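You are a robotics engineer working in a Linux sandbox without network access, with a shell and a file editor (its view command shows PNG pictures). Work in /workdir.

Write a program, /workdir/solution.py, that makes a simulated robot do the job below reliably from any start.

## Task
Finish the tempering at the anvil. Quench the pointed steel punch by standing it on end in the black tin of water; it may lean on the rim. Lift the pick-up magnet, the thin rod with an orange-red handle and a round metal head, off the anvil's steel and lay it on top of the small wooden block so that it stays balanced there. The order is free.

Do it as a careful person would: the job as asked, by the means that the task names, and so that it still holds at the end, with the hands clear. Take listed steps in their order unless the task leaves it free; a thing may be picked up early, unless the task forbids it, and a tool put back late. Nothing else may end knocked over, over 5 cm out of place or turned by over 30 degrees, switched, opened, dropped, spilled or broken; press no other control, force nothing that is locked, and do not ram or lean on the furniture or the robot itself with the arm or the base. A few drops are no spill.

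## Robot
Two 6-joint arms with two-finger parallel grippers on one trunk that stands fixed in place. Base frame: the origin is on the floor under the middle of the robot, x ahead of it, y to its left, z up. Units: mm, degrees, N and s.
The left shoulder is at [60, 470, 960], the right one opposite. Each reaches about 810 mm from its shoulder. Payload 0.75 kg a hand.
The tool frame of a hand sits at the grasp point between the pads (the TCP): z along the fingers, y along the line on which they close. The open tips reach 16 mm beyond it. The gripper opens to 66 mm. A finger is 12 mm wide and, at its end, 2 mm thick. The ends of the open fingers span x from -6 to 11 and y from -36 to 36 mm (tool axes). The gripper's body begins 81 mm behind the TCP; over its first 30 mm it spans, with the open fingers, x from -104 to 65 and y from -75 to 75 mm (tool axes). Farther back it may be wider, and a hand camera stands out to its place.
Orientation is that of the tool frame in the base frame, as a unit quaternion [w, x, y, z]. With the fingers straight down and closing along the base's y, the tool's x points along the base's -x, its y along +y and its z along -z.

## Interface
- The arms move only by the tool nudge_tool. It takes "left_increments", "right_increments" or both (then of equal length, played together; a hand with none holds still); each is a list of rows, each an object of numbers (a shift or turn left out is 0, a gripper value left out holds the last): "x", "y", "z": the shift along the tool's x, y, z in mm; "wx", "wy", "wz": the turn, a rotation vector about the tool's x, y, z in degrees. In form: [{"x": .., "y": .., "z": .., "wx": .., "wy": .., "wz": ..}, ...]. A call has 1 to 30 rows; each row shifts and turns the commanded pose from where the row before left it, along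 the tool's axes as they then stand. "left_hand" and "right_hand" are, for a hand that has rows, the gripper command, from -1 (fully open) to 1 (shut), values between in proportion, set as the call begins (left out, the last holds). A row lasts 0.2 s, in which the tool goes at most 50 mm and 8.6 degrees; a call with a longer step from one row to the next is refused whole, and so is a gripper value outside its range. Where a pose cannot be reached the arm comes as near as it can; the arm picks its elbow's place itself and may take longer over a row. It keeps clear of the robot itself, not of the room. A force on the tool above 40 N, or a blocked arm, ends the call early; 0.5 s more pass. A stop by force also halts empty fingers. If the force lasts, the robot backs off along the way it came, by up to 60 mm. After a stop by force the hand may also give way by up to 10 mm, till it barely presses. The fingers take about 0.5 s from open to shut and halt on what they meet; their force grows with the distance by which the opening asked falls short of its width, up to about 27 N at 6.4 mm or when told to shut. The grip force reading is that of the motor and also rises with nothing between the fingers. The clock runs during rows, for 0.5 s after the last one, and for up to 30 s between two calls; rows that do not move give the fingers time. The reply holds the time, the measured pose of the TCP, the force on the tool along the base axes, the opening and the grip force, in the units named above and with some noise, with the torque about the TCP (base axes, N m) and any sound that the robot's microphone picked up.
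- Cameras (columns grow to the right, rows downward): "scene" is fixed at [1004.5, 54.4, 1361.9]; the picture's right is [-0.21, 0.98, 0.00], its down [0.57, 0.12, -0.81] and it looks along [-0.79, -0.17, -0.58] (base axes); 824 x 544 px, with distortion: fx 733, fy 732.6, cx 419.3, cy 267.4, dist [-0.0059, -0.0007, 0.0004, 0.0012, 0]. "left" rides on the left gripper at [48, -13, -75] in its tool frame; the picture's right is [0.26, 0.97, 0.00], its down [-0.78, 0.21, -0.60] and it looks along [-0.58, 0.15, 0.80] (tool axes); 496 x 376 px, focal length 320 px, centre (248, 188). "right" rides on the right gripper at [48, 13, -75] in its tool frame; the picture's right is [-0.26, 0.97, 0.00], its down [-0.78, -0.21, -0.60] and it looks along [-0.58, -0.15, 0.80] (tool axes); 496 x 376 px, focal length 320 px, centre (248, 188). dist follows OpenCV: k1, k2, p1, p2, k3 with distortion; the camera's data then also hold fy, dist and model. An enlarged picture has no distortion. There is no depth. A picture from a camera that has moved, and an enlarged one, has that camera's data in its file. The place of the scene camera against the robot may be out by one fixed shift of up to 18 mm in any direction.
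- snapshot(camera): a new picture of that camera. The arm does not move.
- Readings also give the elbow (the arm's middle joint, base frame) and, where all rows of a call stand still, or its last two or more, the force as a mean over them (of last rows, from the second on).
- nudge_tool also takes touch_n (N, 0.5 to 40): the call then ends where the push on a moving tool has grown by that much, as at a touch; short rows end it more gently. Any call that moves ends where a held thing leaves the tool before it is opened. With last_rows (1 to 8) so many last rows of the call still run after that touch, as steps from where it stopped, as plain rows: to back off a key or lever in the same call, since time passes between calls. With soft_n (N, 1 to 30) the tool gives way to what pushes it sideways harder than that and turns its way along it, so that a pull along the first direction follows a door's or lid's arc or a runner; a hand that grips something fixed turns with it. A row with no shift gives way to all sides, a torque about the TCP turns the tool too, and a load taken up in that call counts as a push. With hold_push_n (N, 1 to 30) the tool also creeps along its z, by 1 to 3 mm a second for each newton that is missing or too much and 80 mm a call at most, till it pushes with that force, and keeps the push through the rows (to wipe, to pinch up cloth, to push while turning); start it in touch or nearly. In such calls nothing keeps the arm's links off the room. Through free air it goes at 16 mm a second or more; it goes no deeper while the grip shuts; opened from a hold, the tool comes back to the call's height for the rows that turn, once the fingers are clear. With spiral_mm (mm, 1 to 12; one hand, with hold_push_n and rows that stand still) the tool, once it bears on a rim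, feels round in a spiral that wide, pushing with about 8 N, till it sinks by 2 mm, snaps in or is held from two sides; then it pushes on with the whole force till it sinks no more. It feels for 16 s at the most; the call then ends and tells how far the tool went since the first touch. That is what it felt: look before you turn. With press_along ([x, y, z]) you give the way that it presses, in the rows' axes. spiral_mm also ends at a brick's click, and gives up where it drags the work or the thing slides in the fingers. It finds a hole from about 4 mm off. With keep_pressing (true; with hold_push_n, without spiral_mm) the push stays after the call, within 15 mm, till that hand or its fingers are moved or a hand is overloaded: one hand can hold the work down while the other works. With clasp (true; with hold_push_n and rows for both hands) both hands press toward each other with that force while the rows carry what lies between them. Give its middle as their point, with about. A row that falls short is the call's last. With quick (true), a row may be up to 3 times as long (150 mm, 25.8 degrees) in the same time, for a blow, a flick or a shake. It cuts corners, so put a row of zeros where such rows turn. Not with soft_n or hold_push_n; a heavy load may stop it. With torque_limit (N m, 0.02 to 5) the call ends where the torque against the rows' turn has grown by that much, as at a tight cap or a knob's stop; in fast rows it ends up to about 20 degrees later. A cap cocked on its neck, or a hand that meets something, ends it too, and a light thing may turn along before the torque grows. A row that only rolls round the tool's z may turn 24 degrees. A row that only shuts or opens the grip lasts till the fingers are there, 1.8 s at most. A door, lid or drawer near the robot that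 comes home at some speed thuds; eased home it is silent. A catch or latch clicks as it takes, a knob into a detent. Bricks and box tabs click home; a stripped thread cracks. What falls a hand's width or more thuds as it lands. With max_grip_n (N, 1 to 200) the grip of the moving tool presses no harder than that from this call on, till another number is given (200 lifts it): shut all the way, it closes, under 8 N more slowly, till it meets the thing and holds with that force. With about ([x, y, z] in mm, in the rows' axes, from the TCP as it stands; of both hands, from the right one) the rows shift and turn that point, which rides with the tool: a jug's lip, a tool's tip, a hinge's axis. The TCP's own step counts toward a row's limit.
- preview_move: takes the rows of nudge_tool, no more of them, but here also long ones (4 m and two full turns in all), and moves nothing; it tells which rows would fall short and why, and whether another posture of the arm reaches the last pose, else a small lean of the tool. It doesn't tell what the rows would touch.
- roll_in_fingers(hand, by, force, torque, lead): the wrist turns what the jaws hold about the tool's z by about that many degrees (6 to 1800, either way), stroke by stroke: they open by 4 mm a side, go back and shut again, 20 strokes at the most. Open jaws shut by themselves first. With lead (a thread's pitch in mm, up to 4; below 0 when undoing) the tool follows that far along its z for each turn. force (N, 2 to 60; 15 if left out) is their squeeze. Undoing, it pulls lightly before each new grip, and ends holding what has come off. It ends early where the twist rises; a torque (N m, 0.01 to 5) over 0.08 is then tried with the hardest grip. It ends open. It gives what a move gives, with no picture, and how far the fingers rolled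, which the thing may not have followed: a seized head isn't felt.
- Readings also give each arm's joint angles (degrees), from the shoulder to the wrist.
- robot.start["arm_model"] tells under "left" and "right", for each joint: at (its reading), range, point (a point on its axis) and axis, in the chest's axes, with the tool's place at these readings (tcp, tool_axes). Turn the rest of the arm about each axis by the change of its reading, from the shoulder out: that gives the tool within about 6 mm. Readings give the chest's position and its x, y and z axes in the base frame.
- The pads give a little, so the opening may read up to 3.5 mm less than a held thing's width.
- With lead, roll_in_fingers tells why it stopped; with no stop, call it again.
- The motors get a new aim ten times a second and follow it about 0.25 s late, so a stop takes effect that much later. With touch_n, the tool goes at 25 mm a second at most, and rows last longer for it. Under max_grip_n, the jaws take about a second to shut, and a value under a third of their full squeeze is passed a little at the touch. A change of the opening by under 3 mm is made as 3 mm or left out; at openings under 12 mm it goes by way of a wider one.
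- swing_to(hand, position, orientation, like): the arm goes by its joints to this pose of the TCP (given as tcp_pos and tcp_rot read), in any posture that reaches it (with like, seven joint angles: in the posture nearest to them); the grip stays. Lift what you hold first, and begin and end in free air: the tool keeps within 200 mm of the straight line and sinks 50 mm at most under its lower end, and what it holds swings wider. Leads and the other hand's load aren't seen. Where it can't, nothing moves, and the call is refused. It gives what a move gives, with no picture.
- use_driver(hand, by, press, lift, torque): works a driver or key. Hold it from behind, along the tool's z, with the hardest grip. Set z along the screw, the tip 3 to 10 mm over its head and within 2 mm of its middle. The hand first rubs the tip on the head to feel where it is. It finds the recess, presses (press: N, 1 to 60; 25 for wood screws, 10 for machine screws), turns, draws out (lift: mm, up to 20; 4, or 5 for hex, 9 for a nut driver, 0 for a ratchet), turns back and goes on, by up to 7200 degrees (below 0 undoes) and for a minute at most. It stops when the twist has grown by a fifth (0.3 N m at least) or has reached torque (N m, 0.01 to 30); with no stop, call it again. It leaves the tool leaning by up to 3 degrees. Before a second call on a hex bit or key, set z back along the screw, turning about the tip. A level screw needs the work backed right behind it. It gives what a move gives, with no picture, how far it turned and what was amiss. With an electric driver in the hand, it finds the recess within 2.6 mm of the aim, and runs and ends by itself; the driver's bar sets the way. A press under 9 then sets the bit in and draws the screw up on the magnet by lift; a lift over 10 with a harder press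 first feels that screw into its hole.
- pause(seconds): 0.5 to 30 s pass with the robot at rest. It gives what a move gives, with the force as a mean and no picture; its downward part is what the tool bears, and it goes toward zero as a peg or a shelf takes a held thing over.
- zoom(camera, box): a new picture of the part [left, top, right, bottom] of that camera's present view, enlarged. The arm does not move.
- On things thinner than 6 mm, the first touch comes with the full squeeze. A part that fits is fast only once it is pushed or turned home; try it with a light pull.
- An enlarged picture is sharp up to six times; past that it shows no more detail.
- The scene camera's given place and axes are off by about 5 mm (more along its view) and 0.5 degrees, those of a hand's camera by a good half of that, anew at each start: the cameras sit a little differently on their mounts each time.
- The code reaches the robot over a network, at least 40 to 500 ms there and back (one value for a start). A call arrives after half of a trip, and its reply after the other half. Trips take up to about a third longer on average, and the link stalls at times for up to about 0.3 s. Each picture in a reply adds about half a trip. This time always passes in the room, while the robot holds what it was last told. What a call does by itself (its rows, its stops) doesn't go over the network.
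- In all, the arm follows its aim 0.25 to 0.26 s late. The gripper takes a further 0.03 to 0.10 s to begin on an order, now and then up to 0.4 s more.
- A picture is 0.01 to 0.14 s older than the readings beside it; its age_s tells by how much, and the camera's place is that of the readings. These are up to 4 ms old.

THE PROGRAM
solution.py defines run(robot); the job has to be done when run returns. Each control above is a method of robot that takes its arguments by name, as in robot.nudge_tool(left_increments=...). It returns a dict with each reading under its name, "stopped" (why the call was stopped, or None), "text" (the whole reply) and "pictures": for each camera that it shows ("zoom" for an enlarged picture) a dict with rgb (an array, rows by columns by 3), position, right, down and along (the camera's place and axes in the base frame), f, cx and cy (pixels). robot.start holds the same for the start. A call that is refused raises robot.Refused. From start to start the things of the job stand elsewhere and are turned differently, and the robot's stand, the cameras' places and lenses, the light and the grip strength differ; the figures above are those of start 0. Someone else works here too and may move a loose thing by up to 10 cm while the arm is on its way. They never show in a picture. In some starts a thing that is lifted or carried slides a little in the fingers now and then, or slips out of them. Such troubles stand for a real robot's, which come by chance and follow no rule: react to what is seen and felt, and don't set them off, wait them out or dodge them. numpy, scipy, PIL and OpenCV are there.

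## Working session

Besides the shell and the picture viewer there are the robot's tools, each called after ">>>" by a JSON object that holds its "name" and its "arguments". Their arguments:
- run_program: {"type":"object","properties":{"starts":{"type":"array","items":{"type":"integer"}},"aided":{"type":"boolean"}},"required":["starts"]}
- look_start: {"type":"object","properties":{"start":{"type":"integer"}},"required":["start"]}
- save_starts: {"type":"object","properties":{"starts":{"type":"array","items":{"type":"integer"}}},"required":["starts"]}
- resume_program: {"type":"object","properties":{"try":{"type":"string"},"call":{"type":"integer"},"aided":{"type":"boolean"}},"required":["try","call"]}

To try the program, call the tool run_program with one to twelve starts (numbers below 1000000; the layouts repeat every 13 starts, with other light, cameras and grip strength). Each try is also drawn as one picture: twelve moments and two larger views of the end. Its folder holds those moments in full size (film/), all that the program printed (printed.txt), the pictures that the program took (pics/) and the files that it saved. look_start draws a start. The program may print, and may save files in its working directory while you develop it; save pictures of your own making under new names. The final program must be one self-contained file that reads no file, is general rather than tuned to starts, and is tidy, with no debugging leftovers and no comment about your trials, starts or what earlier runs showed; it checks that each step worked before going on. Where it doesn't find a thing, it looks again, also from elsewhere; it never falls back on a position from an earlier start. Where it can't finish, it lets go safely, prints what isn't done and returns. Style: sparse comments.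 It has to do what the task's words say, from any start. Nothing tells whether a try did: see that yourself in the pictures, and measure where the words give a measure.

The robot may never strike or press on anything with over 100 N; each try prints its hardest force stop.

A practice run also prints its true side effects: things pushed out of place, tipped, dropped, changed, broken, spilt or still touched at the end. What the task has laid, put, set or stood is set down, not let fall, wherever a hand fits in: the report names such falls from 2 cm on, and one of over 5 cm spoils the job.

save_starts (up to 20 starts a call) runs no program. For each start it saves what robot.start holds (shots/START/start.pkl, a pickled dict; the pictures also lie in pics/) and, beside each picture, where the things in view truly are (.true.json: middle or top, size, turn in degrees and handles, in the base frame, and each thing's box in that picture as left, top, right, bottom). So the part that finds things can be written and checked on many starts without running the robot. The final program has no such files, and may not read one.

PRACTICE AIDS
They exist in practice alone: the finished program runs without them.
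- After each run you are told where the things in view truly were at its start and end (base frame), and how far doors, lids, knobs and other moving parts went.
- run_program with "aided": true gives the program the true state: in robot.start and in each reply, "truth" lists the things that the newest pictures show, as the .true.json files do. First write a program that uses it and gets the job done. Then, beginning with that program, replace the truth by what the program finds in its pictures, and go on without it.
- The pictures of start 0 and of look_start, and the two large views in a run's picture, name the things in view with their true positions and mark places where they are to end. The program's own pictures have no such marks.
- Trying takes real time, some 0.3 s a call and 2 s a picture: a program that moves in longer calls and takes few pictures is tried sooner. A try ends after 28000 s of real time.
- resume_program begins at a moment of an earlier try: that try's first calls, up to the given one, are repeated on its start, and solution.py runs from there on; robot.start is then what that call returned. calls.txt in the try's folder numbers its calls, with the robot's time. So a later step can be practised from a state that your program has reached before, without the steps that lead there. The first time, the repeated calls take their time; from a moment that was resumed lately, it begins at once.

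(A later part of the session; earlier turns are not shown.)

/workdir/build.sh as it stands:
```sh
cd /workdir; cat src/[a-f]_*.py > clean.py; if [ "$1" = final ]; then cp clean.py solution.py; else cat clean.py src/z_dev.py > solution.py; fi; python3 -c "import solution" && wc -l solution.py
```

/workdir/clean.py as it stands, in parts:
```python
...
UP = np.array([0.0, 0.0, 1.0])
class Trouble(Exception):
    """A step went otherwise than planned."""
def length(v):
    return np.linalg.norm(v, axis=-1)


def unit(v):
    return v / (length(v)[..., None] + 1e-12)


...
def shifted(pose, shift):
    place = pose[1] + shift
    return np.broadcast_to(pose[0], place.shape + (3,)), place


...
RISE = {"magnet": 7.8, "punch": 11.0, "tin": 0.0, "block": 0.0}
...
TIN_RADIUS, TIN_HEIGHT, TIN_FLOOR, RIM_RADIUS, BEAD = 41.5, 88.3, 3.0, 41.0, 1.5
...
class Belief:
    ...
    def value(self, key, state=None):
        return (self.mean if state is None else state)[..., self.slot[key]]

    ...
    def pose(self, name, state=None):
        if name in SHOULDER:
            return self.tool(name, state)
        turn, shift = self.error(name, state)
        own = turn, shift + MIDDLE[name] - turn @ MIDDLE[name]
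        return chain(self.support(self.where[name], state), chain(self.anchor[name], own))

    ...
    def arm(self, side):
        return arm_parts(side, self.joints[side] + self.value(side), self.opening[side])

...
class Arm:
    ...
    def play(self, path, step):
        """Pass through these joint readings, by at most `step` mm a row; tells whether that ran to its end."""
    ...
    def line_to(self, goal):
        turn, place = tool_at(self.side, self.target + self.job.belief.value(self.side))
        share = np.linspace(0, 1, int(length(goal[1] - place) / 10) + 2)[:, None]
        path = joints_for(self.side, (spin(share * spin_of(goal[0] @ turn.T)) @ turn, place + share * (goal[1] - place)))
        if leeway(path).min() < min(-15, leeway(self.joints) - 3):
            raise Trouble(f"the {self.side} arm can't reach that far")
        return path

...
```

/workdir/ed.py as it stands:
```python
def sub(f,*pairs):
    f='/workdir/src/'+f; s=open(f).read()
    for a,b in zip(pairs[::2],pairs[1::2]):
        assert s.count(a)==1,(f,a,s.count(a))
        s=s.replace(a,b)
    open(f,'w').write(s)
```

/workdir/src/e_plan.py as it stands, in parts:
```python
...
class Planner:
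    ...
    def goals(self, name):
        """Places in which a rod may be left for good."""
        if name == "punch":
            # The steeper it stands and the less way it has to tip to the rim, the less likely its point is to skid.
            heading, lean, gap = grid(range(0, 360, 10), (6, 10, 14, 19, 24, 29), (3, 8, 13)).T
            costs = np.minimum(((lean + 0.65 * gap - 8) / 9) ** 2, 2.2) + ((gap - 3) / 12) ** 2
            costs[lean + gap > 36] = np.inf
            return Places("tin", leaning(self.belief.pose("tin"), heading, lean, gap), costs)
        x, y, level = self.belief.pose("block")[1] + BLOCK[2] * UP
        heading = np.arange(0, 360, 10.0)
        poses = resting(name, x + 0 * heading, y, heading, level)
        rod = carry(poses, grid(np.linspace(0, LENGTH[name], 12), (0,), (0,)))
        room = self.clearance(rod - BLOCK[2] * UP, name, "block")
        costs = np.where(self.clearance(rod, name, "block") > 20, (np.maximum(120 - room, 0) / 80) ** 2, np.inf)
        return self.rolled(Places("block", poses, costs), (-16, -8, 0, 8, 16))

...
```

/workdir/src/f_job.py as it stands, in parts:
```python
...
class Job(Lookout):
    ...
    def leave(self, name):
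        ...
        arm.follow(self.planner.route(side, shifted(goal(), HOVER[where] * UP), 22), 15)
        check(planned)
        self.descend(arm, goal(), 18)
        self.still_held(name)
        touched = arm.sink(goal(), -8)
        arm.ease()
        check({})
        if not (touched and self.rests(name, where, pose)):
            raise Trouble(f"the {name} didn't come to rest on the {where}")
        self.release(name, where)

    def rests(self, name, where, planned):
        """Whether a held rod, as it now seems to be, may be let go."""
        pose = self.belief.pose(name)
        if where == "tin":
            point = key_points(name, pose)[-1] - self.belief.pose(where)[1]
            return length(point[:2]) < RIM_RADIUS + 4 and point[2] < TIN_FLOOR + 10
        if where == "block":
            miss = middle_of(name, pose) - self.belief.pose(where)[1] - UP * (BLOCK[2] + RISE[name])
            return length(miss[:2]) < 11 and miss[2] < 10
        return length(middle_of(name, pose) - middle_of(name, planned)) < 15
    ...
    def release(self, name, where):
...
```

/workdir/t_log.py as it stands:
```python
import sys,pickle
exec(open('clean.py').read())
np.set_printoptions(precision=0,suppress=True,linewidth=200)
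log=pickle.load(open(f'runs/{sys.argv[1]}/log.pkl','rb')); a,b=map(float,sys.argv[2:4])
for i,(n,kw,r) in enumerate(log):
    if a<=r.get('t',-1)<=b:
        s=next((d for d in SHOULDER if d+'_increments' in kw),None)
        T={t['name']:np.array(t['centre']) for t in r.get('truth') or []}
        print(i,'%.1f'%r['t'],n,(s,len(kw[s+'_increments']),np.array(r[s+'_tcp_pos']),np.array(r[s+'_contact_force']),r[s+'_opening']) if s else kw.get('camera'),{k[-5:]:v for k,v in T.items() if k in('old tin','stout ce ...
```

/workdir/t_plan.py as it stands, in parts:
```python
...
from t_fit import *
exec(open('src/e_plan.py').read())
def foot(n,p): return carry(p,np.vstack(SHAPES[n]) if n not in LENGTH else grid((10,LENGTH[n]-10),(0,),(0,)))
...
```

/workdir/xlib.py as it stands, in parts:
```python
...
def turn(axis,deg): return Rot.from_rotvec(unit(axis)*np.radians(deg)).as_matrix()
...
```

```bash
cd /workdir && cp -r src src_bak6 && cat > e.py <<'EOF'
from ed import sub
sub('f_job.py', '''            raise Trouble(f"the {name} didn't come to rest on the {where}")
        self.release(name, where)
''', '''            raise Trouble(f"the {name} didn't come to rest on the {where}")
        if where == "tin":
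            self.bring_to_rim(arm)
        self.release(name, where)

    def bring_to_rim(self, arm):
        """With its point on the floor and little way to tip, the punch won't skid when it is let go."""
        (turn, end), mouth = self.belief.pose("punch"), self.belief.pose("tin")[1] + TIN_HEIGHT * UP
        out = end + turn[:, 0] * (mouth - end)[2] / turn[2, 0] - mouth
        gap = np.clip(RIM_RADIUS - BEAD - RISE["punch"] - length(out) - 1, 0, 14)
        arm.play(arm.line_to(shifted(arm.tool, gap * unit(out) - 2.5 * UP)) - self.belief.value(arm.side), 2.5)
''')
EOF
python3 e.py && sh build.sh
```

```text
1544 solution.py
```

>>> {"name": "run_program", "arguments": {"starts": [153,158,161,143,144,146,150,129,113,155], "aided": true}}

```text
start 153: the program ran to its end; ended at 294 s after 122 calls; force stops 0; side effects: none; picture: runs/021_start153/film.png
truly, at the start (base frame, mm): stout centre punch middle [445.0, 30.0, 731.0], turned 90.0 degrees; old tin middle [482.0, 184.0, 764.0], turned 134.0 degrees; pick-up magnet middle [498.0, 40.0, 728.0], turned 6.0 degrees; timber block middle [534.0, -172.0, 750.0], turned -13.0 degrees; magnet handle middle [505.0, -17.0, 728.0], slid to 85.0 (shut 0.0, open 85.0)
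truly, at the end (base frame, mm): stout centre punch middle [467.0, 161.0, 781.0], turned 37.0 degrees; old tin middle [482.0, 176.0, 764.0], turned 135.0 degrees; pick-up magnet middle [542.0, -149.0, 788.0], turned -10.0 degrees; timber block middle [534.0, -172.0, 750.0], turned -13.0 degrees; gas forge cord middle [615.0, -480.0, 820.0]; magnet handle middle [532.0, -206.0, 788.0], slid to 85.0 (shut 0.0, open 85.0); magnet inner tube middle [537.0, -178.0, 788.0], slid to 74.0 (shut 0.0, open 74.0)
truly, parts that move: magnet handle slides from 0 (shut) to 85 (open) mm: 85 at the start, 85 to 85 on the way, 85 at the end; magnet inner tube slides from 0 (shut) to 74 (open) mm: 74 at the start, 74 to 74 on the way, 74 at the end
The magnet is in its place.
The punch is in its place.

start 158: the program ran to its end; ended at 260 s after 119 calls; force stops 0; side effects: none; picture: runs/021_start158/film.png
truly, at the start (base frame, mm): stout centre punch middle [432.0, -26.0, 731.0], turned -81.0 degrees; old tin middle [461.0, 133.0, 764.0], turned -47.0 degrees; pick-up magnet middle [498.0, -11.0, 728.0], turned 6.0 degrees; timber block middle [494.0, -261.0, 750.0], turned -31.0 degrees; gas forge plug middle [512.0, -505.0, 930.0], turned 90.0 degrees; magnet handle middle [505.0, -67.0, 728.0], slid to 85.0 (shut 0.0, open 85.0)
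truly, at the end (base frame, mm): stout centre punch middle [448.0, 111.0, 781.0], turned 43.0 degrees; old tin middle [462.0, 131.0, 764.0], turned -46.0 degrees; pick-up magnet middle [499.0, -238.0, 788.0], turned 0.0 degrees; timber block middle [494.0, -261.0, 750.0], turned -31.0 degrees; gas forge plug middle [512.0, -505.0, 930.0], turned 90.0 degrees; magnet handle middle [499.0, -295.0, 788.0], slid to 85.0 (shut 0.0, open 85.0)
truly, parts that move: magnet handle slides from 0 (shut) to 85 (open) mm: 85 at the start, 85 to 85 on the way, 85 at the end; magnet inner tube slides from 0 (shut) to 74 (open) mm: 74 at the start, 74 to 74 on the way, 74 at the end
The magnet is in its place.
The punch is in its place.

start 161: the program ran to its end; ended at 285 s after 133 calls; force stops 0; side effects: none; picture: runs/021_start161/film.png
truly, at the start (base frame, mm): stout centre punch middle [445.0, 30.0, 731.0], turned 90.0 degrees; old tin middle [478.0, 177.0, 764.0], turned -66.0 degrees; pick-up magnet middle [498.0, 39.0, 728.0], turned 6.0 degrees; timber block middle [482.0, -110.0, 750.0], turned -131.0 degrees; magnet handle middle [505.0, -17.0, 728.0], slid to 85.0 (shut 0.0, open 85.0)
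truly, at the end (base frame, mm): stout centre punch middle [464.0, 156.0, 780.0], turned 22.0 degrees; old tin middle [479.0, 171.0, 764.0], turned -65.0 degrees; pick-up magnet middle [502.0, -93.0, 788.0], turned -50.0 degrees; timber block middle [482.0, -110.0, 750.0], turned -131.0 degrees; magnet handle middle [458.0, -130.0, 788.0], slid to 85.0 (shut 0.0, open 85.0)
truly, parts that move: magnet handle slides from 0 (shut) to 85 (open) mm: 85 at the start, 85 to 85 on the way, 85 at the end; magnet inner tube slides from 0 (shut) to 74 (open) mm: 74 at the start, 74 to 74 on the way, 74 at the end
the magnet has moved
The magnet is in its place.
The punch is in its place.

start 143: the program ran to its end; ended at 248 s after 123 calls; force stops 0; side effects: none; picture: runs/021_start143/film.png
truly, at the start (base frame, mm): stout centre punch middle [445.0, -20.0, 731.0], turned 90.0 degrees; old tin middle [478.0, 128.0, 764.0], turned -156.0 degrees; pick-up magnet middle [498.0, -11.0, 728.0], turned 6.0 degrees; timber block middle [514.0, -268.0, 750.0], turned 133.0 degrees; magnet handle middle [505.0, -67.0, 728.0], slid to 85.0 (shut 0.0, open 85.0); gas forge plug middle [512.0, -505.0, 930.0], turned 90.0 degrees
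truly, at the end (base frame, mm): stout centre punch middle [460.0, 111.0, 780.0], turned 37.0 degrees; old tin middle [475.0, 125.0, 764.0], turned -154.0 degrees; pick-up magnet middle [513.0, -245.0, 788.0], turned 9.0 degrees; timber block middle [514.0, -268.0, 750.0], turned 133.0 degrees; gas forge plug middle [512.0, -505.0, 930.0], turned 90.0 degrees; magnet handle middle [522.0, -302.0, 788.0], slid to 85.0 (shut 0.0, open 85.0)
truly, parts that move: magnet handle slides from 0 (shut) to 85 (open) mm: 85 at the start, 85 to 85 on the way, 85 at the end; magnet inner tube slides from 0 (shut) to 74 (open) mm: 74 at the start, 74 to 74 on the way, 74 at the end
The magnet is in its place.
The punch is in its place.

start 144: the program ran to its end; ended at 259 s after 120 calls; force stops 0; side effects: none; picture: runs/021_start144/film.png
truly, at the start (base frame, mm): stout centre punch middle [445.0, -20.0, 731.0], turned 90.0 degrees; old tin middle [441.0, 118.0, 764.0], turned -84.0 degrees; pick-up magnet middle [498.0, -11.0, 728.0], turned 6.0 degrees; timber block middle [505.0, -264.0, 750.0], turned 171.0 degrees; magnet handle middle [505.0, -67.0, 728.0], slid to 85.0 (shut 0.0, open 85.0)
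truly, at the end (base frame, mm): stout centre punch middle [424.0, 97.0, 781.0], turned 33.0 degrees; old tin middle [440.0, 114.0, 764.0], turned -81.0 degrees; pick-up magnet middle [503.0, -242.0, 788.0], turned 9.0 degrees; timber block middle [505.0, -264.0, 750.0], turned 171.0 degrees; magnet handle middle [513.0, -298.0, 788.0], slid to 85.0 (shut 0.0, open 85.0)
truly, parts that move: magnet handle slides from 0 (shut) to 85 (open) mm: 85 at the start, 85 to 85 on the way, 85 at the end; magnet inner tube slides from 0 (shut) to 74 (open) mm: 74 at the start, 74 to 74 on the way, 74 at the end
The magnet is in its place.
The punch is in its place.

start 146: the program ran to its end; ended at 245 s after 122 calls; force stops 0; side effects: none; picture: runs/021_start146/film.png
truly, at the start (base frame, mm): stout centre punch middle [495.0, -70.0, 731.0], turned 90.0 degrees; old tin middle [539.0, 94.0, 764.0], turned -160.0 degrees; pick-up magnet middle [548.0, -61.0, 728.0], turned 6.0 degrees; timber block middle [506.0, -184.0, 750.0], turned 63.0 degrees; magnet inner tube middle [552.0, -89.0, 728.0], slid to 74.0 (shut 0.0, open 74.0); magnet handle middle [555.0, -117.0, 728.0], slid to 85.0 (shut 0.0, open 85.0)
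truly, at the end (base frame, mm): stout centre punch middle [537.0, 69.0, 781.0], turned 73.0 degrees; old tin middle [540.0, 91.0, 764.0], turned -160.0 degrees; pick-up magnet middle [484.0, -181.0, 788.0], turned 80.0 degrees; timber block middle [506.0, -185.0, 750.0], turned 63.0 degrees; gas forge plug middle [562.0, -555.0, 930.0], turned 90.0 degrees; magnet inner tube middle [513.0, -186.0, 788.0], slid to 74.0 (shut 0.0, open 74.0); magnet handle middle [541.0, -190.0, 788.0], slid to 85.0 (shut 0.0, open 85.0)
truly, parts that move: magnet inner tube slides from 0 (shut) to 74 (open) mm: 74 at the start, 74 to 74 on the way, 74 at the end; magnet handle slides from 0 (shut) to 85 (open) mm: 85 at the start, 85 to 85 on the way, 85 at the end
The magnet is in its place.
The punch is in its place.

start 150: the program ran to its end; ended at 294 s after 134 calls; force stops 0; side effects: none; picture: runs/021_start150/film.png
truly, at the start (base frame, mm): stout centre punch middle [495.0, 69.0, 731.0], turned 101.0 degrees; old tin middle [500.0, 205.0, 764.0], turned 169.0 degrees; pick-up magnet middle [548.0, 40.0, 728.0], turned 6.0 degrees; timber block middle [513.0, -110.0, 750.0], turned 146.0 degrees; magnet handle middle [555.0, -17.0, 728.0], slid to 85.0 (shut 0.0, open 85.0)
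truly, at the end (base frame, mm): stout centre punch middle [501.0, 202.0, 769.0], turned -133.0 degrees; old tin middle [499.0, 206.0, 764.0], turned 169.0 degrees; pick-up magnet middle [508.0, -89.0, 788.0], turned 20.0 degrees; timber block middle [513.0, -110.0, 750.0], turned 146.0 degrees; gas forge plug middle [562.0, -455.0, 930.0], turned 90.0 degrees
truly, parts that move: magnet handle slides from 0 (shut) to 85 (open) mm: 85 at the start, 85 to 85 on the way, 85 at the end; magnet inner tube slides from 0 (shut) to 74 (open) mm: 74 at the start, 74 to 74 on the way, 74 at the end
the punch has moved
The magnet is in its place.
The punch is in its place.

start 129: the program ran to its end; ended at 277 s after 122 calls; force stops 0; side effects: none; picture: runs/021_start129/film.png
truly, at the start (base frame, mm): stout centre punch middle [445.0, 30.0, 731.0], turned 90.0 degrees; old tin middle [450.0, 176.0, 764.0], turned 35.0 degrees; pick-up magnet middle [498.0, 40.0, 728.0], turned 6.0 degrees; timber block middle [533.0, -125.0, 750.0], turned 164.0 degrees; magnet handle middle [505.0, -17.0, 728.0], slid to 85.0 (shut 0.0, open 85.0)
truly, at the end (base frame, mm): stout centre punch middle [448.0, 174.0, 769.0], turned -121.0 degrees; old tin middle [449.0, 176.0, 764.0], turned 35.0 degrees; pick-up magnet middle [546.0, -103.0, 788.0], turned -30.0 degrees; timber block middle [533.0, -125.0, 750.0], turned 164.0 degrees; gas forge cord middle [615.0, -480.0, 820.0]; magnet handle middle [518.0, -153.0, 788.0], slid to 85.0 (shut 0.0, open 85.0)
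truly, parts that move: magnet handle slides from 0 (shut) to 85 (open) mm: 85 at the start, 85 to 85 on the way, 85 at the end; magnet inner tube slides from 0 (shut) to 74 (open) mm: 74 at the start, 74 to 74 on the way, 74 at the end
The magnet is in its place.
The punch is in its place.

start 113: the program ran to its end; ended at 269 s after 121 calls; force stops 0; side effects: none; picture: runs/021_start113/film.png
truly, at the start (base frame, mm): stout centre punch middle [499.0, -49.0, 731.0], turned -94.0 degrees; old tin middle [534.0, 133.0, 764.0], turned -129.0 degrees; pick-up magnet middle [548.0, -11.0, 728.0], turned 6.0 degrees; timber block middle [528.0, -246.0, 750.0], turned 173.0 degrees; magnet handle middle [555.0, -67.0, 728.0], slid to 85.0 (shut 0.0, open 85.0); gas forge plug middle [562.0, -505.0, 930.0], turned 90.0 degrees
truly, at the end (base frame, mm): stout centre punch middle [532.0, 108.0, 781.0], turned 79.0 degrees; old tin middle [535.0, 130.0, 764.0], turned -127.0 degrees; pick-up magnet middle [546.0, -227.0, 788.0], turned -40.0 degrees; timber block middle [528.0, -246.0, 750.0], turned 173.0 degrees; magnet handle middle [509.0, -271.0, 788.0], slid to 85.0 (shut 0.0, open 85.0)
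truly, parts that move: magnet handle slides from 0 (shut) to 85 (open) mm: 85 at the start, 85 to 85 on the way, 85 at the end; magnet inner tube slides from 0 (shut) to 74 (open) mm: 74 at the start, 74 to 74 on the way, 74 at the end
The magnet is in its place.
The punch is in its place.

start 155: the program ran to its end; ended at 287 s after 126 calls; force stops 0; side effects: none; picture: runs/021_start155/film.png
truly, at the start (base frame, mm): stout centre punch middle [445.0, 30.0, 731.0], turned 90.0 degrees; old tin middle [450.0, 176.0, 764.0], turned 35.0 degrees; pick-up magnet middle [498.0, 40.0, 728.0], turned 6.0 degrees; timber block middle [533.0, -125.0, 750.0], turned 164.0 degrees; magnet handle middle [505.0, -17.0, 728.0], slid to 85.0 (shut 0.0, open 85.0); gas forge plug middle [512.0, -455.0, 930.0], turned 90.0 degrees
truly, at the end (base frame, mm): stout centre punch middle [427.0, 161.0, 781.0], turned 36.0 degrees; old tin middle [447.0, 171.0, 764.0], turned 32.0 degrees; pick-up magnet middle [546.0, -103.0, 788.0], turned -30.0 degrees; timber block middle [533.0, -125.0, 750.0], turned 164.0 degrees; gas forge plug middle [512.0, -455.0, 930.0], turned 90.0 degrees; gas forge cord middle [615.0, -480.0, 820.0]; magnet handle middle [517.0, -152.0, 788.0], slid to 85.0 (shut 0.0, open 85.0)
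truly, parts that move: magnet handle slides from 0 (shut) to 85 (open) mm: 85 at the start, 85 to 85 on the way, 85 at the end; magnet inner tube slides from 0 (shut) to 74 (open) mm: 74 at the start, 74 to 74 on the way, 74 at the end
The magnet is in its place.
The punch is in its place.
```

```bash
cd /workdir; python3 t_rel.py 021; python3 t_log.py 021_start150 240 285 | tail -14; echo;  python3 t_log.py 021_start129 220 265 | tail -14; python3 t_log.py 021_start153 240 285 | tail -12
```

```text
021_start113  lean 8 tip along -7 side 0 z 1 | (-15,0,783) (-15,0,782) (-15,0,782) (-16,0,781) (-16,-1,781) (-21,-1,781) (-22,-1,781)o (-22,-1,781)
021_start129  lean 6 tip along -7 side 0 z 4 | (-12,1,783) (-12,1,782) (-13,0,782) (-13,0,782) (-12,-0,782) (-21,-3,785) (-23,2,781)o (-2,-1,769)
021_start143  lean 4 tip along -15 side -2 z 5 | (-12,3,783) (-13,3,782) (-13,2,782) (-14,1,782) (-15,1,781) (-18,-0,781) (-21,0,780)o (-21,0,780)
021_start144  lean 6 tip along -14 side -1 z 4 | (-17,1,783) (-18,0,782) (-18,0,782) (-18,-1,782) (-18,-1,782) (-22,-1,782) (-23,0,781)o (-23,0,781)
021_start146  lean 5 tip along -5 side -2 z 3 | (-7,-1,796) (-7,-1,781) (-7,-1,781) (-8,-1,781) (-8,-1,781) (-21,-3,781) (-22,-4,781) (-22,-1,781)o (-22,-1,781)
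021_start150  lean 6 tip along -6 side -4 z 6 | (-11,-4,796) (-12,-3,782) (-12,-3,782) (-12,-4,782) (-12,-4,784) (-22,-8,782) (-24,-4,781)o (1,-4,769)
021_start153  lean 6 tip along -7 side -5 z 4 | (-12,-4,782) (-12,-4,782) (-12,-5,783) (-12,-5,783)o (-12,-5,783) (-19,-5,781) (-22,-3,781)o (-21,-2,781)
021_start155  lean 4 tip along -10 side 4 z 1 | (-11,7,781) (-11,7,781) (-11,6,781) (-12,5,781) (-12,5,781) (-20,5,781) (-21,8,781)o (-21,7,781)
021_start158  lean 6 tip along -14 side 1 z 1 | (-21,-2,782) (-21,-2,782) (-21,-2,782) (-21,-2,782) (-21,-4,782) (-23,-3,781) (-24,-1,781)o (-24,-1,781)
021_start161  lean 5 tip along -11 side -3 z 3 | (-13,-2,784) (-14,-1,782) (-14,-1,782) (-15,-2,782) (-15,-3,782) (-18,-5,781) (-21,0,780)o (-21,0,780)
113 240.0 nudge_tool ('left', 2, array([481., 202., 827.]), array([ 1.,  0., 13.]), 20.0) {'punch': array([489., 199., 782.]), 'd tin': array([500., 205., 764.]), 'andle': array([ 527., -143.,  788.])} 
114 241.5 nudge_tool ('left', 4, array([481., 202., 829.]), array([-15.,  10.,  -3.]), 20.0) {'punch': array([489., 199., 784.]), 'd tin': array([500., 205., 764.]), 'andle': array([ 527., -143.,  788.])} 
117 246.6 nudge_tool ('left', 11, array([470., 197., 827.]), array([ 24., -13.,  -8.]), 20.0) {'punch': array([479., 194., 782.]), 'd tin': array([500., 205., 764.]), 'andle': array([ 527., -143.,  788.])} 
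118 249.3 nudge_tool ('left', 6, array([471., 197., 827.]), array([10., -5.,  1.]), 33.1) {'punch': array([477., 198., 781.]), 'd tin': array([500., 205., 764.]), 'andle': array([ 527., -143.,  788.])} 
119 252.4 nudge_tool ('left', 12, array([471., 195., 899.]), array([-1.,  1., -9.]), 33.1) {'punch': array([501., 202., 769.]), 'd tin': array([499., 206., 764.]), 'andle': array([ 527., -143.,  788.])} 
122 263.4 nudge_tool ('left', 27, array([ 340.,  423., 1097.]), array([12., -3.,  6.]), 33.1) {'punch': array([501., 202., 769.]), 'd tin': array([499., 206., 764.])} 
124 270.8 nudge_tool ('right', 17, array([406.,  44., 948.]), array([-11., -17.,  -1.]), 66.1) {'punch': array([501., 202., 769.]), 'd tin': array([499., 206., 764.]), 'andle': array([ 527., -143.,  788.])} 
126 277.3 nudge_tool ('right', 19, array([ 348., -417., 1103.]), array([12.,  3.,  5.]), 66.1) {'punch': array([501., 202., 769.]), 'd tin': array([499., 206., 764.])} 
127 280.3 nudge_tool ('left', 11, array([462., 238., 891.]), array([-18.,   8.,   1.]), 33.1) {'punch': array([501., 202., 769.]), 'd tin': array([499., 206., 764.]), 'andle': array([ 527., -143.,  788.])} 
128 282.5 nudge_tool ('left', 2, array([462., 238., 891.]), array([-12.,   4.,  -2.]), 66.1) {'punch': array([501., 202., 769.]), 'd tin': array([499., 206., 764.]), 'andle': array([ 527., -143.,  788.])} 

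98 223.4 nudge_tool ('left', 13, array([440., 171., 903.]), array([17., -6., -1.]), 21.4) {'punch': array([436., 170., 857.]), 'd tin': array([450., 176., 764.]), 'andle': array([ 518., -153.,  788.])} 
99 225.1 nudge_tool ('left', 5, array([442., 171., 885.]), array([ 6., -1.,  3.]), 21.4) {'punch': array([438., 171., 839.]), 'd tin': array([450., 176., 764.]), 'andle': array([ 518., -153.,  788.])} 
100 226.5 nudge_tool ('left', 4, array([441., 170., 858.]), array([-10.,   6.,   1.]), 21.4) {'punch': array([437., 170., 812.]), 'd tin': array([450., 176., 764.]), 'andle': array([ 518., -153.,  788.])} 
101 228.0 nudge_tool ('left', 4, array([441., 170., 843.]), array([-14.,   6.,   4.]), 21.4) {'punch': array([436., 170., 797.]), 'd tin': array([450., 176., 764.]), 'andle': array([ 518., -153.,  788.])} 
102 229.5 nudge_tool ('left', 4, array([443., 170., 828.]), array([-2.,  0.,  3.]), 21.4) {'punch': array([439., 170., 783.]), 'd tin': array([450., 176., 764.]), 'andle': array([ 518., -153.,  788.])} 
103 230.6 nudge_tool ('left', 2, array([443., 170., 827.]), array([ 8., -2.,  5.]), 21.4) {'punch': array([439., 170., 782.]), 'd tin': array([450., 176., 764.]), 'andle': array([ 518., -153.,  788.])} 
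104 231.6 nudge_tool ('left', 2, array([443., 170., 827.]), array([-1.,  1.,  6.]), 21.4) {'punch': array([439., 169., 782.]), 'd tin': array([450., 176., 764.]), 'andle': array([ 518., -153.,  788.])} 
105 232.9 nudge_tool ('left', 3, array([443., 170., 827.]), array([-7.,  4., 10.]), 21.4) {'punch': array([439., 169., 782.]), 'd tin': array([450., 176., 764.]), 'andle': array([ 518., -153.,  788.])} 
106 234.4 nudge_tool ('left', 4, array([444., 170., 828.]), array([17., -7., -6.]), 21.4) {'punch': array([440., 169., 782.]), 'd tin': array([450., 176., 764.]), 'andle': array([ 518., -153.,  788.])} 
109 242.0 nudge_tool ('left', 24, array([438., 163., 831.]), array([ 5., -2.,  1.]), 21.4) {'punch': array([434., 162., 785.]), 'd tin': array([450., 176., 764.]), 'andle': array([ 518., -153.,  788.])} 
110 244.1 nudge_tool ('left', 6, array([438., 163., 829.]), array([12., -4., -0.]), 33.3) {'punch': array([430., 165., 781.]), 'd tin': array([450., 176., 764.]), 'andle': array([ 518., -153.,  788.])} 
111 247.8 nudge_tool ('left', 15, array([438., 163., 903.]), array([-3.,  1., -8.]), 33.3) {'punch': array([448., 174., 769.]), 'd tin': array([449., 176., 764.]), 'andle': array([ 518., -153.,  788.])} 
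114 256.7 nudge_tool ('left', 26, array([ 344.,  418., 1101.]), array([12., -3.,  7.]), 33.3) {'punch': array([448., 174., 769.]), 'd tin': array([449., 176., 764.]), 'andle': array([ 518., -153.,  788.])} 
116 264.6 nudge_tool ('right', 20, array([422., 100., 918.]), array([-13., -18.,   2.]), 32.6) {'punch': array([448., 174., 769.]), 'd tin': array([449., 176., 764.]), 'andle': array([ 518., -153.,  788.])} 
102 245.3 nudge_tool ('left', 4, array([478., 174., 829.]), array([-13.,   5.,   3.]), 21.4) {'punch': array([474., 174., 787.]), 'd tin': array([482., 184., 764.]), 'andle': array([ 532., -206.,  788.])} 
103 246.7 nudge_tool ('left', 3, array([479., 174., 826.]), array([-8.,  3.,  3.]), 21.4) {'punch': array([475., 174., 784.]), 'd tin': array([482., 184., 764.]), 'andle': array([ 532., -206.,  788.])} 
104 248.2 nudge_tool ('left', 3, array([479., 174., 823.]), array([-26.,   9.,   5.]), 21.4) {'punch': array([474., 174., 782.]), 'd tin': array([482., 184., 764.]), 'andle': array([ 532., -206.,  788.])} 
105 249.4 nudge_tool ('left', 2, array([479., 174., 823.]), array([-16.,   6.,   8.]), 21.4) {'punch': array([475., 174., 782.]), 'd tin': array([482., 184., 764.]), 'andle': array([ 532., -206.,  788.])} 
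106 250.6 nudge_tool ('left', 2, array([480., 173., 823.]), array([-26.,   9.,  10.]), 21.4) {'punch': array([475., 173., 782.]), 'd tin': array([482., 184., 764.]), 'andle': array([ 532., -206.,  788.])} 
107 252.1 nudge_tool ('left', 3, array([480., 174., 823.]), array([-12.,   4.,  -2.]), 21.4) {'punch': array([475., 173., 782.]), 'd tin': array([482., 184., 764.]), 'andle': array([ 532., -206.,  788.])} 
110 259.1 nudge_tool ('right', 20, array([450.,  73., 993.]), array([-15., -17.,  -2.]), 32.5) {'punch': array([476., 173., 783.]), 'd tin': array([482., 184., 764.]), 'andle': array([ 532., -206.,  788.])} 
111 260.6 nudge_tool ('right', 2, array([450.,  75., 994.]), array([-12., -13.,  -2.]), 65.5) {'punch': array([476., 173., 783.]), 'd tin': array([482., 184., 764.]), 'andle': array([ 532., -206.,  788.])} 
113 267.4 nudge_tool ('right', 26, array([ 351., -413., 1102.]), array([12.,  2.,  5.]), 65.5) {'punch': array([476., 173., 783.]), 'd tin': array([482., 184., 764.]), 'andle': array([ 532., -206.,  788.])} 
114 272.4 nudge_tool ('left', 21, array([475., 166., 822.]), array([20., -2.,  1.]), 21.4) {'punch': array([471., 168., 781.]), 'd tin': array([482., 184., 764.]), 'andle': array([ 532., -206.,  788.])} 
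115 274.7 nudge_tool ('left', 6, array([474., 163., 821.]), array([12., -2., -0.]), 33.4) {'punch': array([467., 161., 781.]), 'd tin': array([482., 177., 764.]), 'andle': array([ 532., -206.,  788.])} 
116 279.5 nudge_tool ('left', 20, array([472., 163., 895.]), array([-3.,  1., -8.]), 33.4) {'punch': array([467., 161., 781.]), 'd tin': array([482., 176., 764.]), 'andle': array([ 532., -206.,  788.])} 
```

```bash
cd /workdir && cat > e.py <<'EOF'
from ed import sub
sub('e_plan.py', '''            # The steeper it stands and the less way it has to tip to the rim, the less likely its point is to skid.
''', '''            # Steeper, it tends to roll round the rim; flatter, its point tends to skid.
''', '''np.minimum(((lean + 0.65 * gap - 8) / 9) ** 2, 2.2)''', '''np.minimum(((lean - 14) / 7) ** 2, 2.2)''')
EOF
python3 e.py && sh build.sh
```

```text
1544 solution.py
```

>>> {"name": "run_program", "arguments": {"starts": [150,129,164,165,166,167,168,169,170,171,172,173], "aided": true}}

```text
start 150: the program ran to its end; ended at 256 s after 121 calls; force stops 0; side effects: none; picture: runs/022_start150/film.png
truly, at the start (base frame, mm): stout centre punch middle [495.0, 69.0, 731.0], turned 101.0 degrees; old tin middle [500.0, 205.0, 764.0], turned 169.0 degrees; pick-up magnet middle [548.0, 40.0, 728.0], turned 6.0 degrees; timber block middle [513.0, -110.0, 750.0], turned 146.0 degrees; magnet handle middle [555.0, -17.0, 728.0], slid to 85.0 (shut 0.0, open 85.0)
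truly, at the end (base frame, mm): stout centre punch middle [519.0, 188.0, 779.0], turned 141.0 degrees; old tin middle [505.0, 200.0, 764.0], turned 169.0 degrees; pick-up magnet middle [508.0, -93.0, 788.0], turned 22.0 degrees; timber block middle [512.0, -111.0, 750.0], turned 146.0 degrees; gas forge plug middle [562.0, -455.0, 930.0], turned 90.0 degrees
truly, parts that move: magnet handle slides from 0 (shut) to 85 (open) mm: 85 at the start, 85 to 85 on the way, 85 at the end; magnet inner tube slides from 0 (shut) to 74 (open) mm: 74 at the start, 74 to 74 on the way, 74 at the end
The magnet is in its place.
The punch is in its place.

start 129: the program ran to its end; ended at 276 s after 126 calls; force stops 0; side effects: none; picture: runs/022_start129/film.png
truly, at the start (base frame, mm): stout centre punch middle [445.0, 30.0, 731.0], turned 90.0 degrees; old tin middle [450.0, 176.0, 764.0], turned 35.0 degrees; pick-up magnet middle [498.0, 40.0, 728.0], turned 6.0 degrees; timber block middle [533.0, -125.0, 750.0], turned 164.0 degrees; magnet handle middle [505.0, -17.0, 728.0], slid to 85.0 (shut 0.0, open 85.0)
truly, at the end (base frame, mm): stout centre punch middle [428.0, 169.0, 780.0], turned 11.0 degrees; old tin middle [448.0, 173.0, 764.0], turned 36.0 degrees; pick-up magnet middle [546.0, -101.0, 788.0], turned -30.0 degrees; timber block middle [533.0, -125.0, 750.0], turned 164.0 degrees; gas forge cord middle [615.0, -480.0, 820.0]; magnet handle middle [518.0, -150.0, 788.0], slid to 85.0 (shut 0.0, open 85.0)
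truly, parts that move: magnet handle slides from 0 (shut) to 85 (open) mm: 85 at the start, 85 to 85 on the way, 85 at the end; magnet inner tube slides from 0 (shut) to 74 (open) mm: 74 at the start, 74 to 74 on the way, 74 at the end
The magnet is in its place.
The punch is in its place.

start 164: the program ran to its end; ended at 232 s after 120 calls; force stops 0; side effects: none; picture: runs/022_start164/film.png
truly, at the start (base frame, mm): stout centre punch middle [445.0, 30.0, 731.0], turned 90.0 degrees; old tin middle [452.0, 165.0, 764.0], turned 67.0 degrees; pick-up magnet middle [498.0, 39.0, 728.0], turned 6.0 degrees; timber block middle [462.0, -82.0, 750.0], turned -73.0 degrees; magnet handle middle [505.0, -17.0, 728.0], slid to 85.0 (shut 0.0, open 85.0); magnet inner tube middle [502.0, 11.0, 728.0], slid to 74.0 (shut 0.0, open 74.0)
truly, at the end (base frame, mm): stout centre punch middle [435.0, 150.0, 780.0], turned 31.0 degrees; old tin middle [451.0, 163.0, 764.0], turned 66.0 degrees; pick-up magnet middle [443.0, -78.0, 788.0], turned 69.0 degrees; timber block middle [465.0, -80.0, 750.0], turned -73.0 degrees; gas forge plug middle [512.0, -455.0, 930.0], turned 90.0 degrees; gas forge cord middle [615.0, -481.0, 820.0]
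truly, parts that move: magnet handle slides from 0 (shut) to 85 (open) mm: 85 at the start, 85 to 85 on the way, 85 at the end; magnet inner tube slides from 0 (shut) to 74 (open) mm: 74 at the start, 74 to 74 on the way, 74 at the end
The magnet is in its place.
The punch is in its place.

start 165: the program ran to its end; ended at 229 s after 121 calls; force stops 0; side effects: none; picture: runs/022_start165/film.png
truly, at the start (base frame, mm): stout centre punch middle [499.0, -49.0, 731.0], turned -94.0 degrees; old tin middle [534.0, 133.0, 764.0], turned -129.0 degrees; pick-up magnet middle [548.0, -10.0, 728.0], turned 6.0 degrees; timber block middle [528.0, -245.0, 750.0], turned 173.0 degrees; gas forge plug middle [562.0, -505.0, 930.0], turned 90.0 degrees; magnet inner tube middle [552.0, -39.0, 728.0], slid to 74.0 (shut 0.0, open 74.0); magnet handle middle [555.0, -67.0, 728.0], slid to 85.0 (shut 0.0, open 85.0)
truly, at the end (base frame, mm): stout centre punch middle [558.0, 140.0, 780.0], turned -146.0 degrees; old tin middle [540.0, 133.0, 764.0], turned -130.0 degrees; pick-up magnet middle [548.0, -229.0, 788.0], turned -50.0 degrees; timber block middle [528.0, -245.0, 750.0], turned 173.0 degrees; gas forge plug middle [562.0, -505.0, 930.0], turned 90.0 degrees; magnet handle middle [505.0, -266.0, 788.0], slid to 85.0 (shut 0.0, open 85.0); magnet inner tube middle [527.0, -248.0, 788.0], slid to 74.0 (shut 0.0, open 74.0); gas forge cord middle [665.0, -530.0, 820.0]
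truly, parts that move: magnet inner tube slides from 0 (shut) to 74 (open) mm: 74 at the start, 74 to 74 on the way, 74 at the end; magnet handle slides from 0 (shut) to 85 (open) mm: 85 at the start, 85 to 85 on the way, 85 at the end
The magnet is in its place.
The punch is in its place.

start 166: the program ran to its end; ended at 237 s after 119 calls; force stops 0; side effects: none; picture: runs/022_start166/film.png
truly, at the start (base frame, mm): stout centre punch middle [445.0, 30.0, 731.0], turned 90.0 degrees; old tin middle [482.0, 184.0, 764.0], turned 134.0 degrees; pick-up magnet middle [498.0, 39.0, 728.0], turned 6.0 degrees; timber block middle [534.0, -172.0, 750.0], turned -13.0 degrees; magnet handle middle [505.0, -17.0, 728.0], slid to 85.0 (shut 0.0, open 85.0); magnet inner tube middle [502.0, 11.0, 728.0], slid to 74.0 (shut 0.0, open 74.0); gas forge plug middle [512.0, -455.0, 930.0], turned 90.0 degrees
truly, at the end (base frame, mm): stout centre punch middle [464.0, 168.0, 780.0], turned 18.0 degrees; old tin middle [481.0, 180.0, 764.0], turned 134.0 degrees; pick-up magnet middle [540.0, -149.0, 788.0], turned -9.0 degrees; timber block middle [534.0, -172.0, 750.0], turned -13.0 degrees; gas forge plug middle [512.0, -455.0, 930.0], turned 90.0 degrees; gas forge cord middle [615.0, -481.0, 820.0]; magnet handle middle [531.0, -206.0, 788.0], slid to 85.0 (shut 0.0, open 85.0)
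truly, parts that move: magnet handle slides from 0 (shut) to 85 (open) mm: 85 at the start, 85 to 85 on the way, 85 at the end; magnet inner tube slides from 0 (shut) to 74 (open) mm: 74 at the start, 74 to 74 on the way, 74 at the end
The magnet is in its place.
The punch is in its place.

start 167: the program ran to its end; ended at 245 s after 123 calls; force stops 0; side effects: none; picture: runs/022_start167/film.png
truly, at the start (base frame, mm): stout centre punch middle [445.0, -70.0, 731.0], turned 90.0 degrees; old tin middle [495.0, 59.0, 764.0], turned -98.0 degrees; pick-up magnet middle [498.0, -61.0, 728.0], turned 6.0 degrees; timber block middle [492.0, -300.0, 750.0], turned 50.0 degrees; magnet inner tube middle [502.0, -89.0, 728.0], slid to 74.0 (shut 0.0, open 74.0); magnet handle middle [505.0, -117.0, 728.0], slid to 85.0 (shut 0.0, open 85.0); gas forge plug middle [512.0, -555.0, 930.0], turned 90.0 degrees
truly, at the end (base frame, mm): stout centre punch middle [509.0, 46.0, 777.0], turned 118.0 degrees; old tin middle [500.0, 57.0, 764.0], turned -97.0 degrees; pick-up magnet middle [503.0, -278.0, 788.0], turned -20.0 degrees; timber block middle [493.0, -300.0, 750.0], turned 50.0 degrees; gas forge plug middle [512.0, -555.0, 930.0], turned 90.0 degrees; magnet handle middle [483.0, -332.0, 788.0], slid to 85.0 (shut 0.0, open 85.0); gas forge cord middle [615.0, -581.0, 820.0]
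truly, parts that move: magnet inner tube slides from 0 (shut) to 74 (open) mm: 74 at the start, 74 to 74 on the way, 74 at the end; magnet handle slides from 0 (shut) to 85 (open) mm: 85 at the start, 85 to 85 on the way, 85 at the end
The magnet is in its place.
The punch is in its place.

start 168: the program ran to its end; ended at 324 s after 128 calls; force stops 0; side effects: none; picture: runs/022_start168/film.png
truly, at the start (base frame, mm): stout centre punch middle [445.0, 30.0, 731.0], turned 90.0 degrees; old tin middle [450.0, 176.0, 764.0], turned 35.0 degrees; pick-up magnet middle [498.0, 39.0, 728.0], turned 6.0 degrees; timber block middle [533.0, -125.0, 750.0], turned 164.0 degrees; magnet handle middle [505.0, -17.0, 728.0], slid to 85.0 (shut 0.0, open 85.0)
truly, at the end (base frame, mm): stout centre punch middle [429.0, 170.0, 780.0], turned 6.0 degrees; old tin middle [449.0, 174.0, 764.0], turned 35.0 degrees; pick-up magnet middle [547.0, -106.0, 788.0], turned -30.0 degrees; timber block middle [533.0, -125.0, 750.0], turned 164.0 degrees; gas forge cord middle [615.0, -481.0, 820.0]; magnet handle middle [518.0, -155.0, 788.0], slid to 85.0 (shut 0.0, open 85.0)
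truly, parts that move: magnet handle slides from 0 (shut) to 85 (open) mm: 85 at the start, 85 to 85 on the way, 85 at the end; magnet inner tube slides from 0 (shut) to 74 (open) mm: 74 at the start, 74 to 74 on the way, 74 at the end
the punch has moved
The magnet is in its place.
The punch is in its place.

start 169: the program ran to its end; ended at 264 s after 123 calls; force stops 0; side effects: none; picture: runs/022_start169/film.png
truly, at the start (base frame, mm): stout centre punch middle [445.0, -20.0, 731.0], turned 90.0 degrees; old tin middle [478.0, 128.0, 764.0], turned -156.0 degrees; pick-up magnet middle [498.0, -11.0, 728.0], turned 6.0 degrees; timber block middle [514.0, -268.0, 750.0], turned 133.0 degrees; gas forge plug middle [512.0, -505.0, 930.0], turned 90.0 degrees; magnet handle middle [505.0, -67.0, 728.0], slid to 85.0 (shut 0.0, open 85.0); magnet inner tube middle [502.0, -39.0, 728.0], slid to 74.0 (shut 0.0, open 74.0)
truly, at the end (base frame, mm): stout centre punch middle [482.0, 120.0, 769.0], turned 33.0 degrees; old tin middle [478.0, 123.0, 764.0], turned -152.0 degrees; pick-up magnet middle [513.0, -242.0, 788.0], turned 10.0 degrees; timber block middle [514.0, -268.0, 750.0], turned 133.0 degrees; gas forge plug middle [512.0, -505.0, 930.0], turned 90.0 degrees; magnet handle middle [523.0, -299.0, 788.0], slid to 85.0 (shut 0.0, open 85.0); magnet inner tube middle [518.0, -271.0, 788.0], slid to 74.0 (shut 0.0, open 74.0); gas forge cord middle [615.0, -531.0, 820.0]
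truly, parts that move: magnet handle slides from 0 (shut) to 85 (open) mm: 85 at the start, 85 to 85 on the way, 85 at the end; magnet inner tube slides from 0 (shut) to 74 (open) mm: 74 at the start, 74 to 74 on the way, 74 at the end
The magnet is in its place.
The punch is in its place.

start 170: the program ran to its end; ended at 245 s after 121 calls; force stops 0; side effects: none; picture: runs/022_start170/film.png
truly, at the start (base frame, mm): stout centre punch middle [445.0, -20.0, 731.0], turned 90.0 degrees; old tin middle [441.0, 118.0, 764.0], turned -84.0 degrees; pick-up magnet middle [498.0, -10.0, 728.0], turned 6.0 degrees; timber block middle [505.0, -264.0, 750.0], turned 171.0 degrees; magnet inner tube middle [502.0, -39.0, 728.0], slid to 74.0 (shut 0.0, open 74.0); magnet handle middle [505.0, -67.0, 728.0], slid to 85.0 (shut 0.0, open 85.0); gas forge plug middle [512.0, -505.0, 930.0], turned 90.0 degrees
truly, at the end (base frame, mm): stout centre punch middle [426.0, 110.0, 778.0], turned 26.0 degrees; old tin middle [441.0, 117.0, 764.0], turned -84.0 degrees; pick-up magnet middle [504.0, -238.0, 788.0], turned 9.0 degrees; timber block middle [505.0, -264.0, 750.0], turned 171.0 degrees; gas forge plug middle [512.0, -505.0, 930.0], turned 90.0 degrees; magnet handle middle [513.0, -295.0, 788.0], slid to 85.0 (shut 0.0, open 85.0); magnet inner tube middle [508.0, -266.0, 788.0], slid to 74.0 (shut 0.0, open 74.0); gas forge cord middle [615.0, -530.0, 820.0]
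truly, parts that move: magnet inner tube slides from 0 (shut) to 74 (open) mm: 74 at the start, 74 to 74 on the way, 74 at the end; magnet handle slides from 0 (shut) to 85 (open) mm: 85 at the start, 85 to 85 on the way, 85 at the end
the punch has moved
The magnet is in its place.
The punch is in its place.

start 171: the program ran to its end; ended at 253 s after 118 calls; force stops 0; side effects: none; picture: runs/022_start171/film.png
truly, at the start (base frame, mm): stout centre punch middle [432.0, -26.0, 731.0], turned -81.0 degrees; old tin middle [461.0, 133.0, 764.0], turned -47.0 degrees; pick-up magnet middle [498.0, -10.0, 728.0], turned 6.0 degrees; timber block middle [494.0, -261.0, 750.0], turned -31.0 degrees; gas forge plug middle [512.0, -505.0, 930.0], turned 90.0 degrees; magnet handle middle [505.0, -67.0, 728.0], slid to 85.0 (shut 0.0, open 85.0)
truly, at the end (base frame, mm): stout centre punch middle [451.0, 117.0, 779.0], turned 48.0 degrees; old tin middle [461.0, 133.0, 764.0], turned -46.0 degrees; pick-up magnet middle [497.0, -238.0, 788.0], turned 0.0 degrees; timber block middle [494.0, -261.0, 750.0], turned -31.0 degrees; gas forge plug middle [512.0, -505.0, 930.0], turned 90.0 degrees; magnet handle middle [497.0, -296.0, 788.0], slid to 85.0 (shut 0.0, open 85.0)
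truly, parts that move: magnet handle slides from 0 (shut) to 85 (open) mm: 85 at the start, 85 to 85 on the way, 85 at the end; magnet inner tube slides from 0 (shut) to 74 (open) mm: 74 at the start, 74 to 74 on the way, 74 at the end
The magnet is in its place.
The punch is in its place.

start 172: the program ran to its end; ended at 656 s after 248 calls; force stops 0; side effects: pickup magnet on the floor; picture: runs/022_start172/film.png
truly, at the start (base frame, mm): stout centre punch middle [495.0, -70.0, 731.0], turned 90.0 degrees; old tin middle [539.0, 94.0, 764.0], turned -160.0 degrees; pick-up magnet middle [548.0, -60.0, 728.0], turned 6.0 degrees; timber block middle [506.0, -184.0, 750.0], turned 63.0 degrees; magnet handle middle [555.0, -117.0, 728.0], slid to 85.0 (shut 0.0, open 85.0)
truly, at the end (base frame, mm): stout centre punch middle [551.0, 76.0, 780.0], turned 107.0 degrees; old tin middle [541.0, 93.0, 764.0], turned -160.0 degrees; timber block middle [506.0, -184.0, 750.0], turned 63.0 degrees
truly, parts that move: magnet handle slides from 0 (shut) to 85 (open) mm: 85 at the start, 85 to 85 on the way, 85 at the end; magnet inner tube slides from 0 (shut) to 74 (open) mm: 74 at the start, 74 to 74 on the way, 74 at the end
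the fingers missed the punch
the magnet and the tin can't be made out
the magnet can't be made out
the magnet can't be made out
the magnet can't be made out
the magnet can't be made out
The magnet is NOT in its place.
The punch is in its place.

start 173: the program ran to its end; ended at 229 s after 121 calls; force stops 0; side effects: none; picture: runs/022_start173/film.png
truly, at the start (base frame, mm): stout centre punch middle [492.0, -43.0, 731.0], turned 106.0 degrees; old tin middle [507.0, 152.0, 764.0], turned -170.0 degrees; pick-up magnet middle [548.0, -11.0, 728.0], turned 6.0 degrees; timber block middle [532.0, -168.0, 750.0], turned 110.0 degrees; magnet inner tube middle [552.0, -39.0, 728.0], slid to 74.0 (shut 0.0, open 74.0); magnet handle middle [555.0, -67.0, 728.0], slid to 85.0 (shut 0.0, open 85.0)
truly, at the end (base frame, mm): stout centre punch middle [524.0, 132.0, 779.0], turned 130.0 degrees; old tin middle [512.0, 145.0, 764.0], turned -170.0 degrees; pick-up magnet middle [550.0, -146.0, 788.0], turned -40.0 degrees; timber block middle [532.0, -168.0, 750.0], turned 110.0 degrees; gas forge plug middle [562.0, -505.0, 930.0], turned 90.0 degrees; magnet handle middle [513.0, -190.0, 788.0], slid to 85.0 (shut 0.0, open 85.0); gas forge cord middle [665.0, -531.0, 820.0]; magnet inner tube middle [532.0, -168.0, 788.0], slid to 74.0 (shut 0.0, open 74.0)
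truly, parts that move: magnet inner tube slides from 0 (shut) to 74 (open) mm: 74 at the start, 74 to 74 on the way, 74 at the end; magnet handle slides from 0 (shut) to 85 (open) mm: 85 at the start, 85 to 85 on the way, 85 at the end
The magnet is in its place.
The punch is in its place.
```

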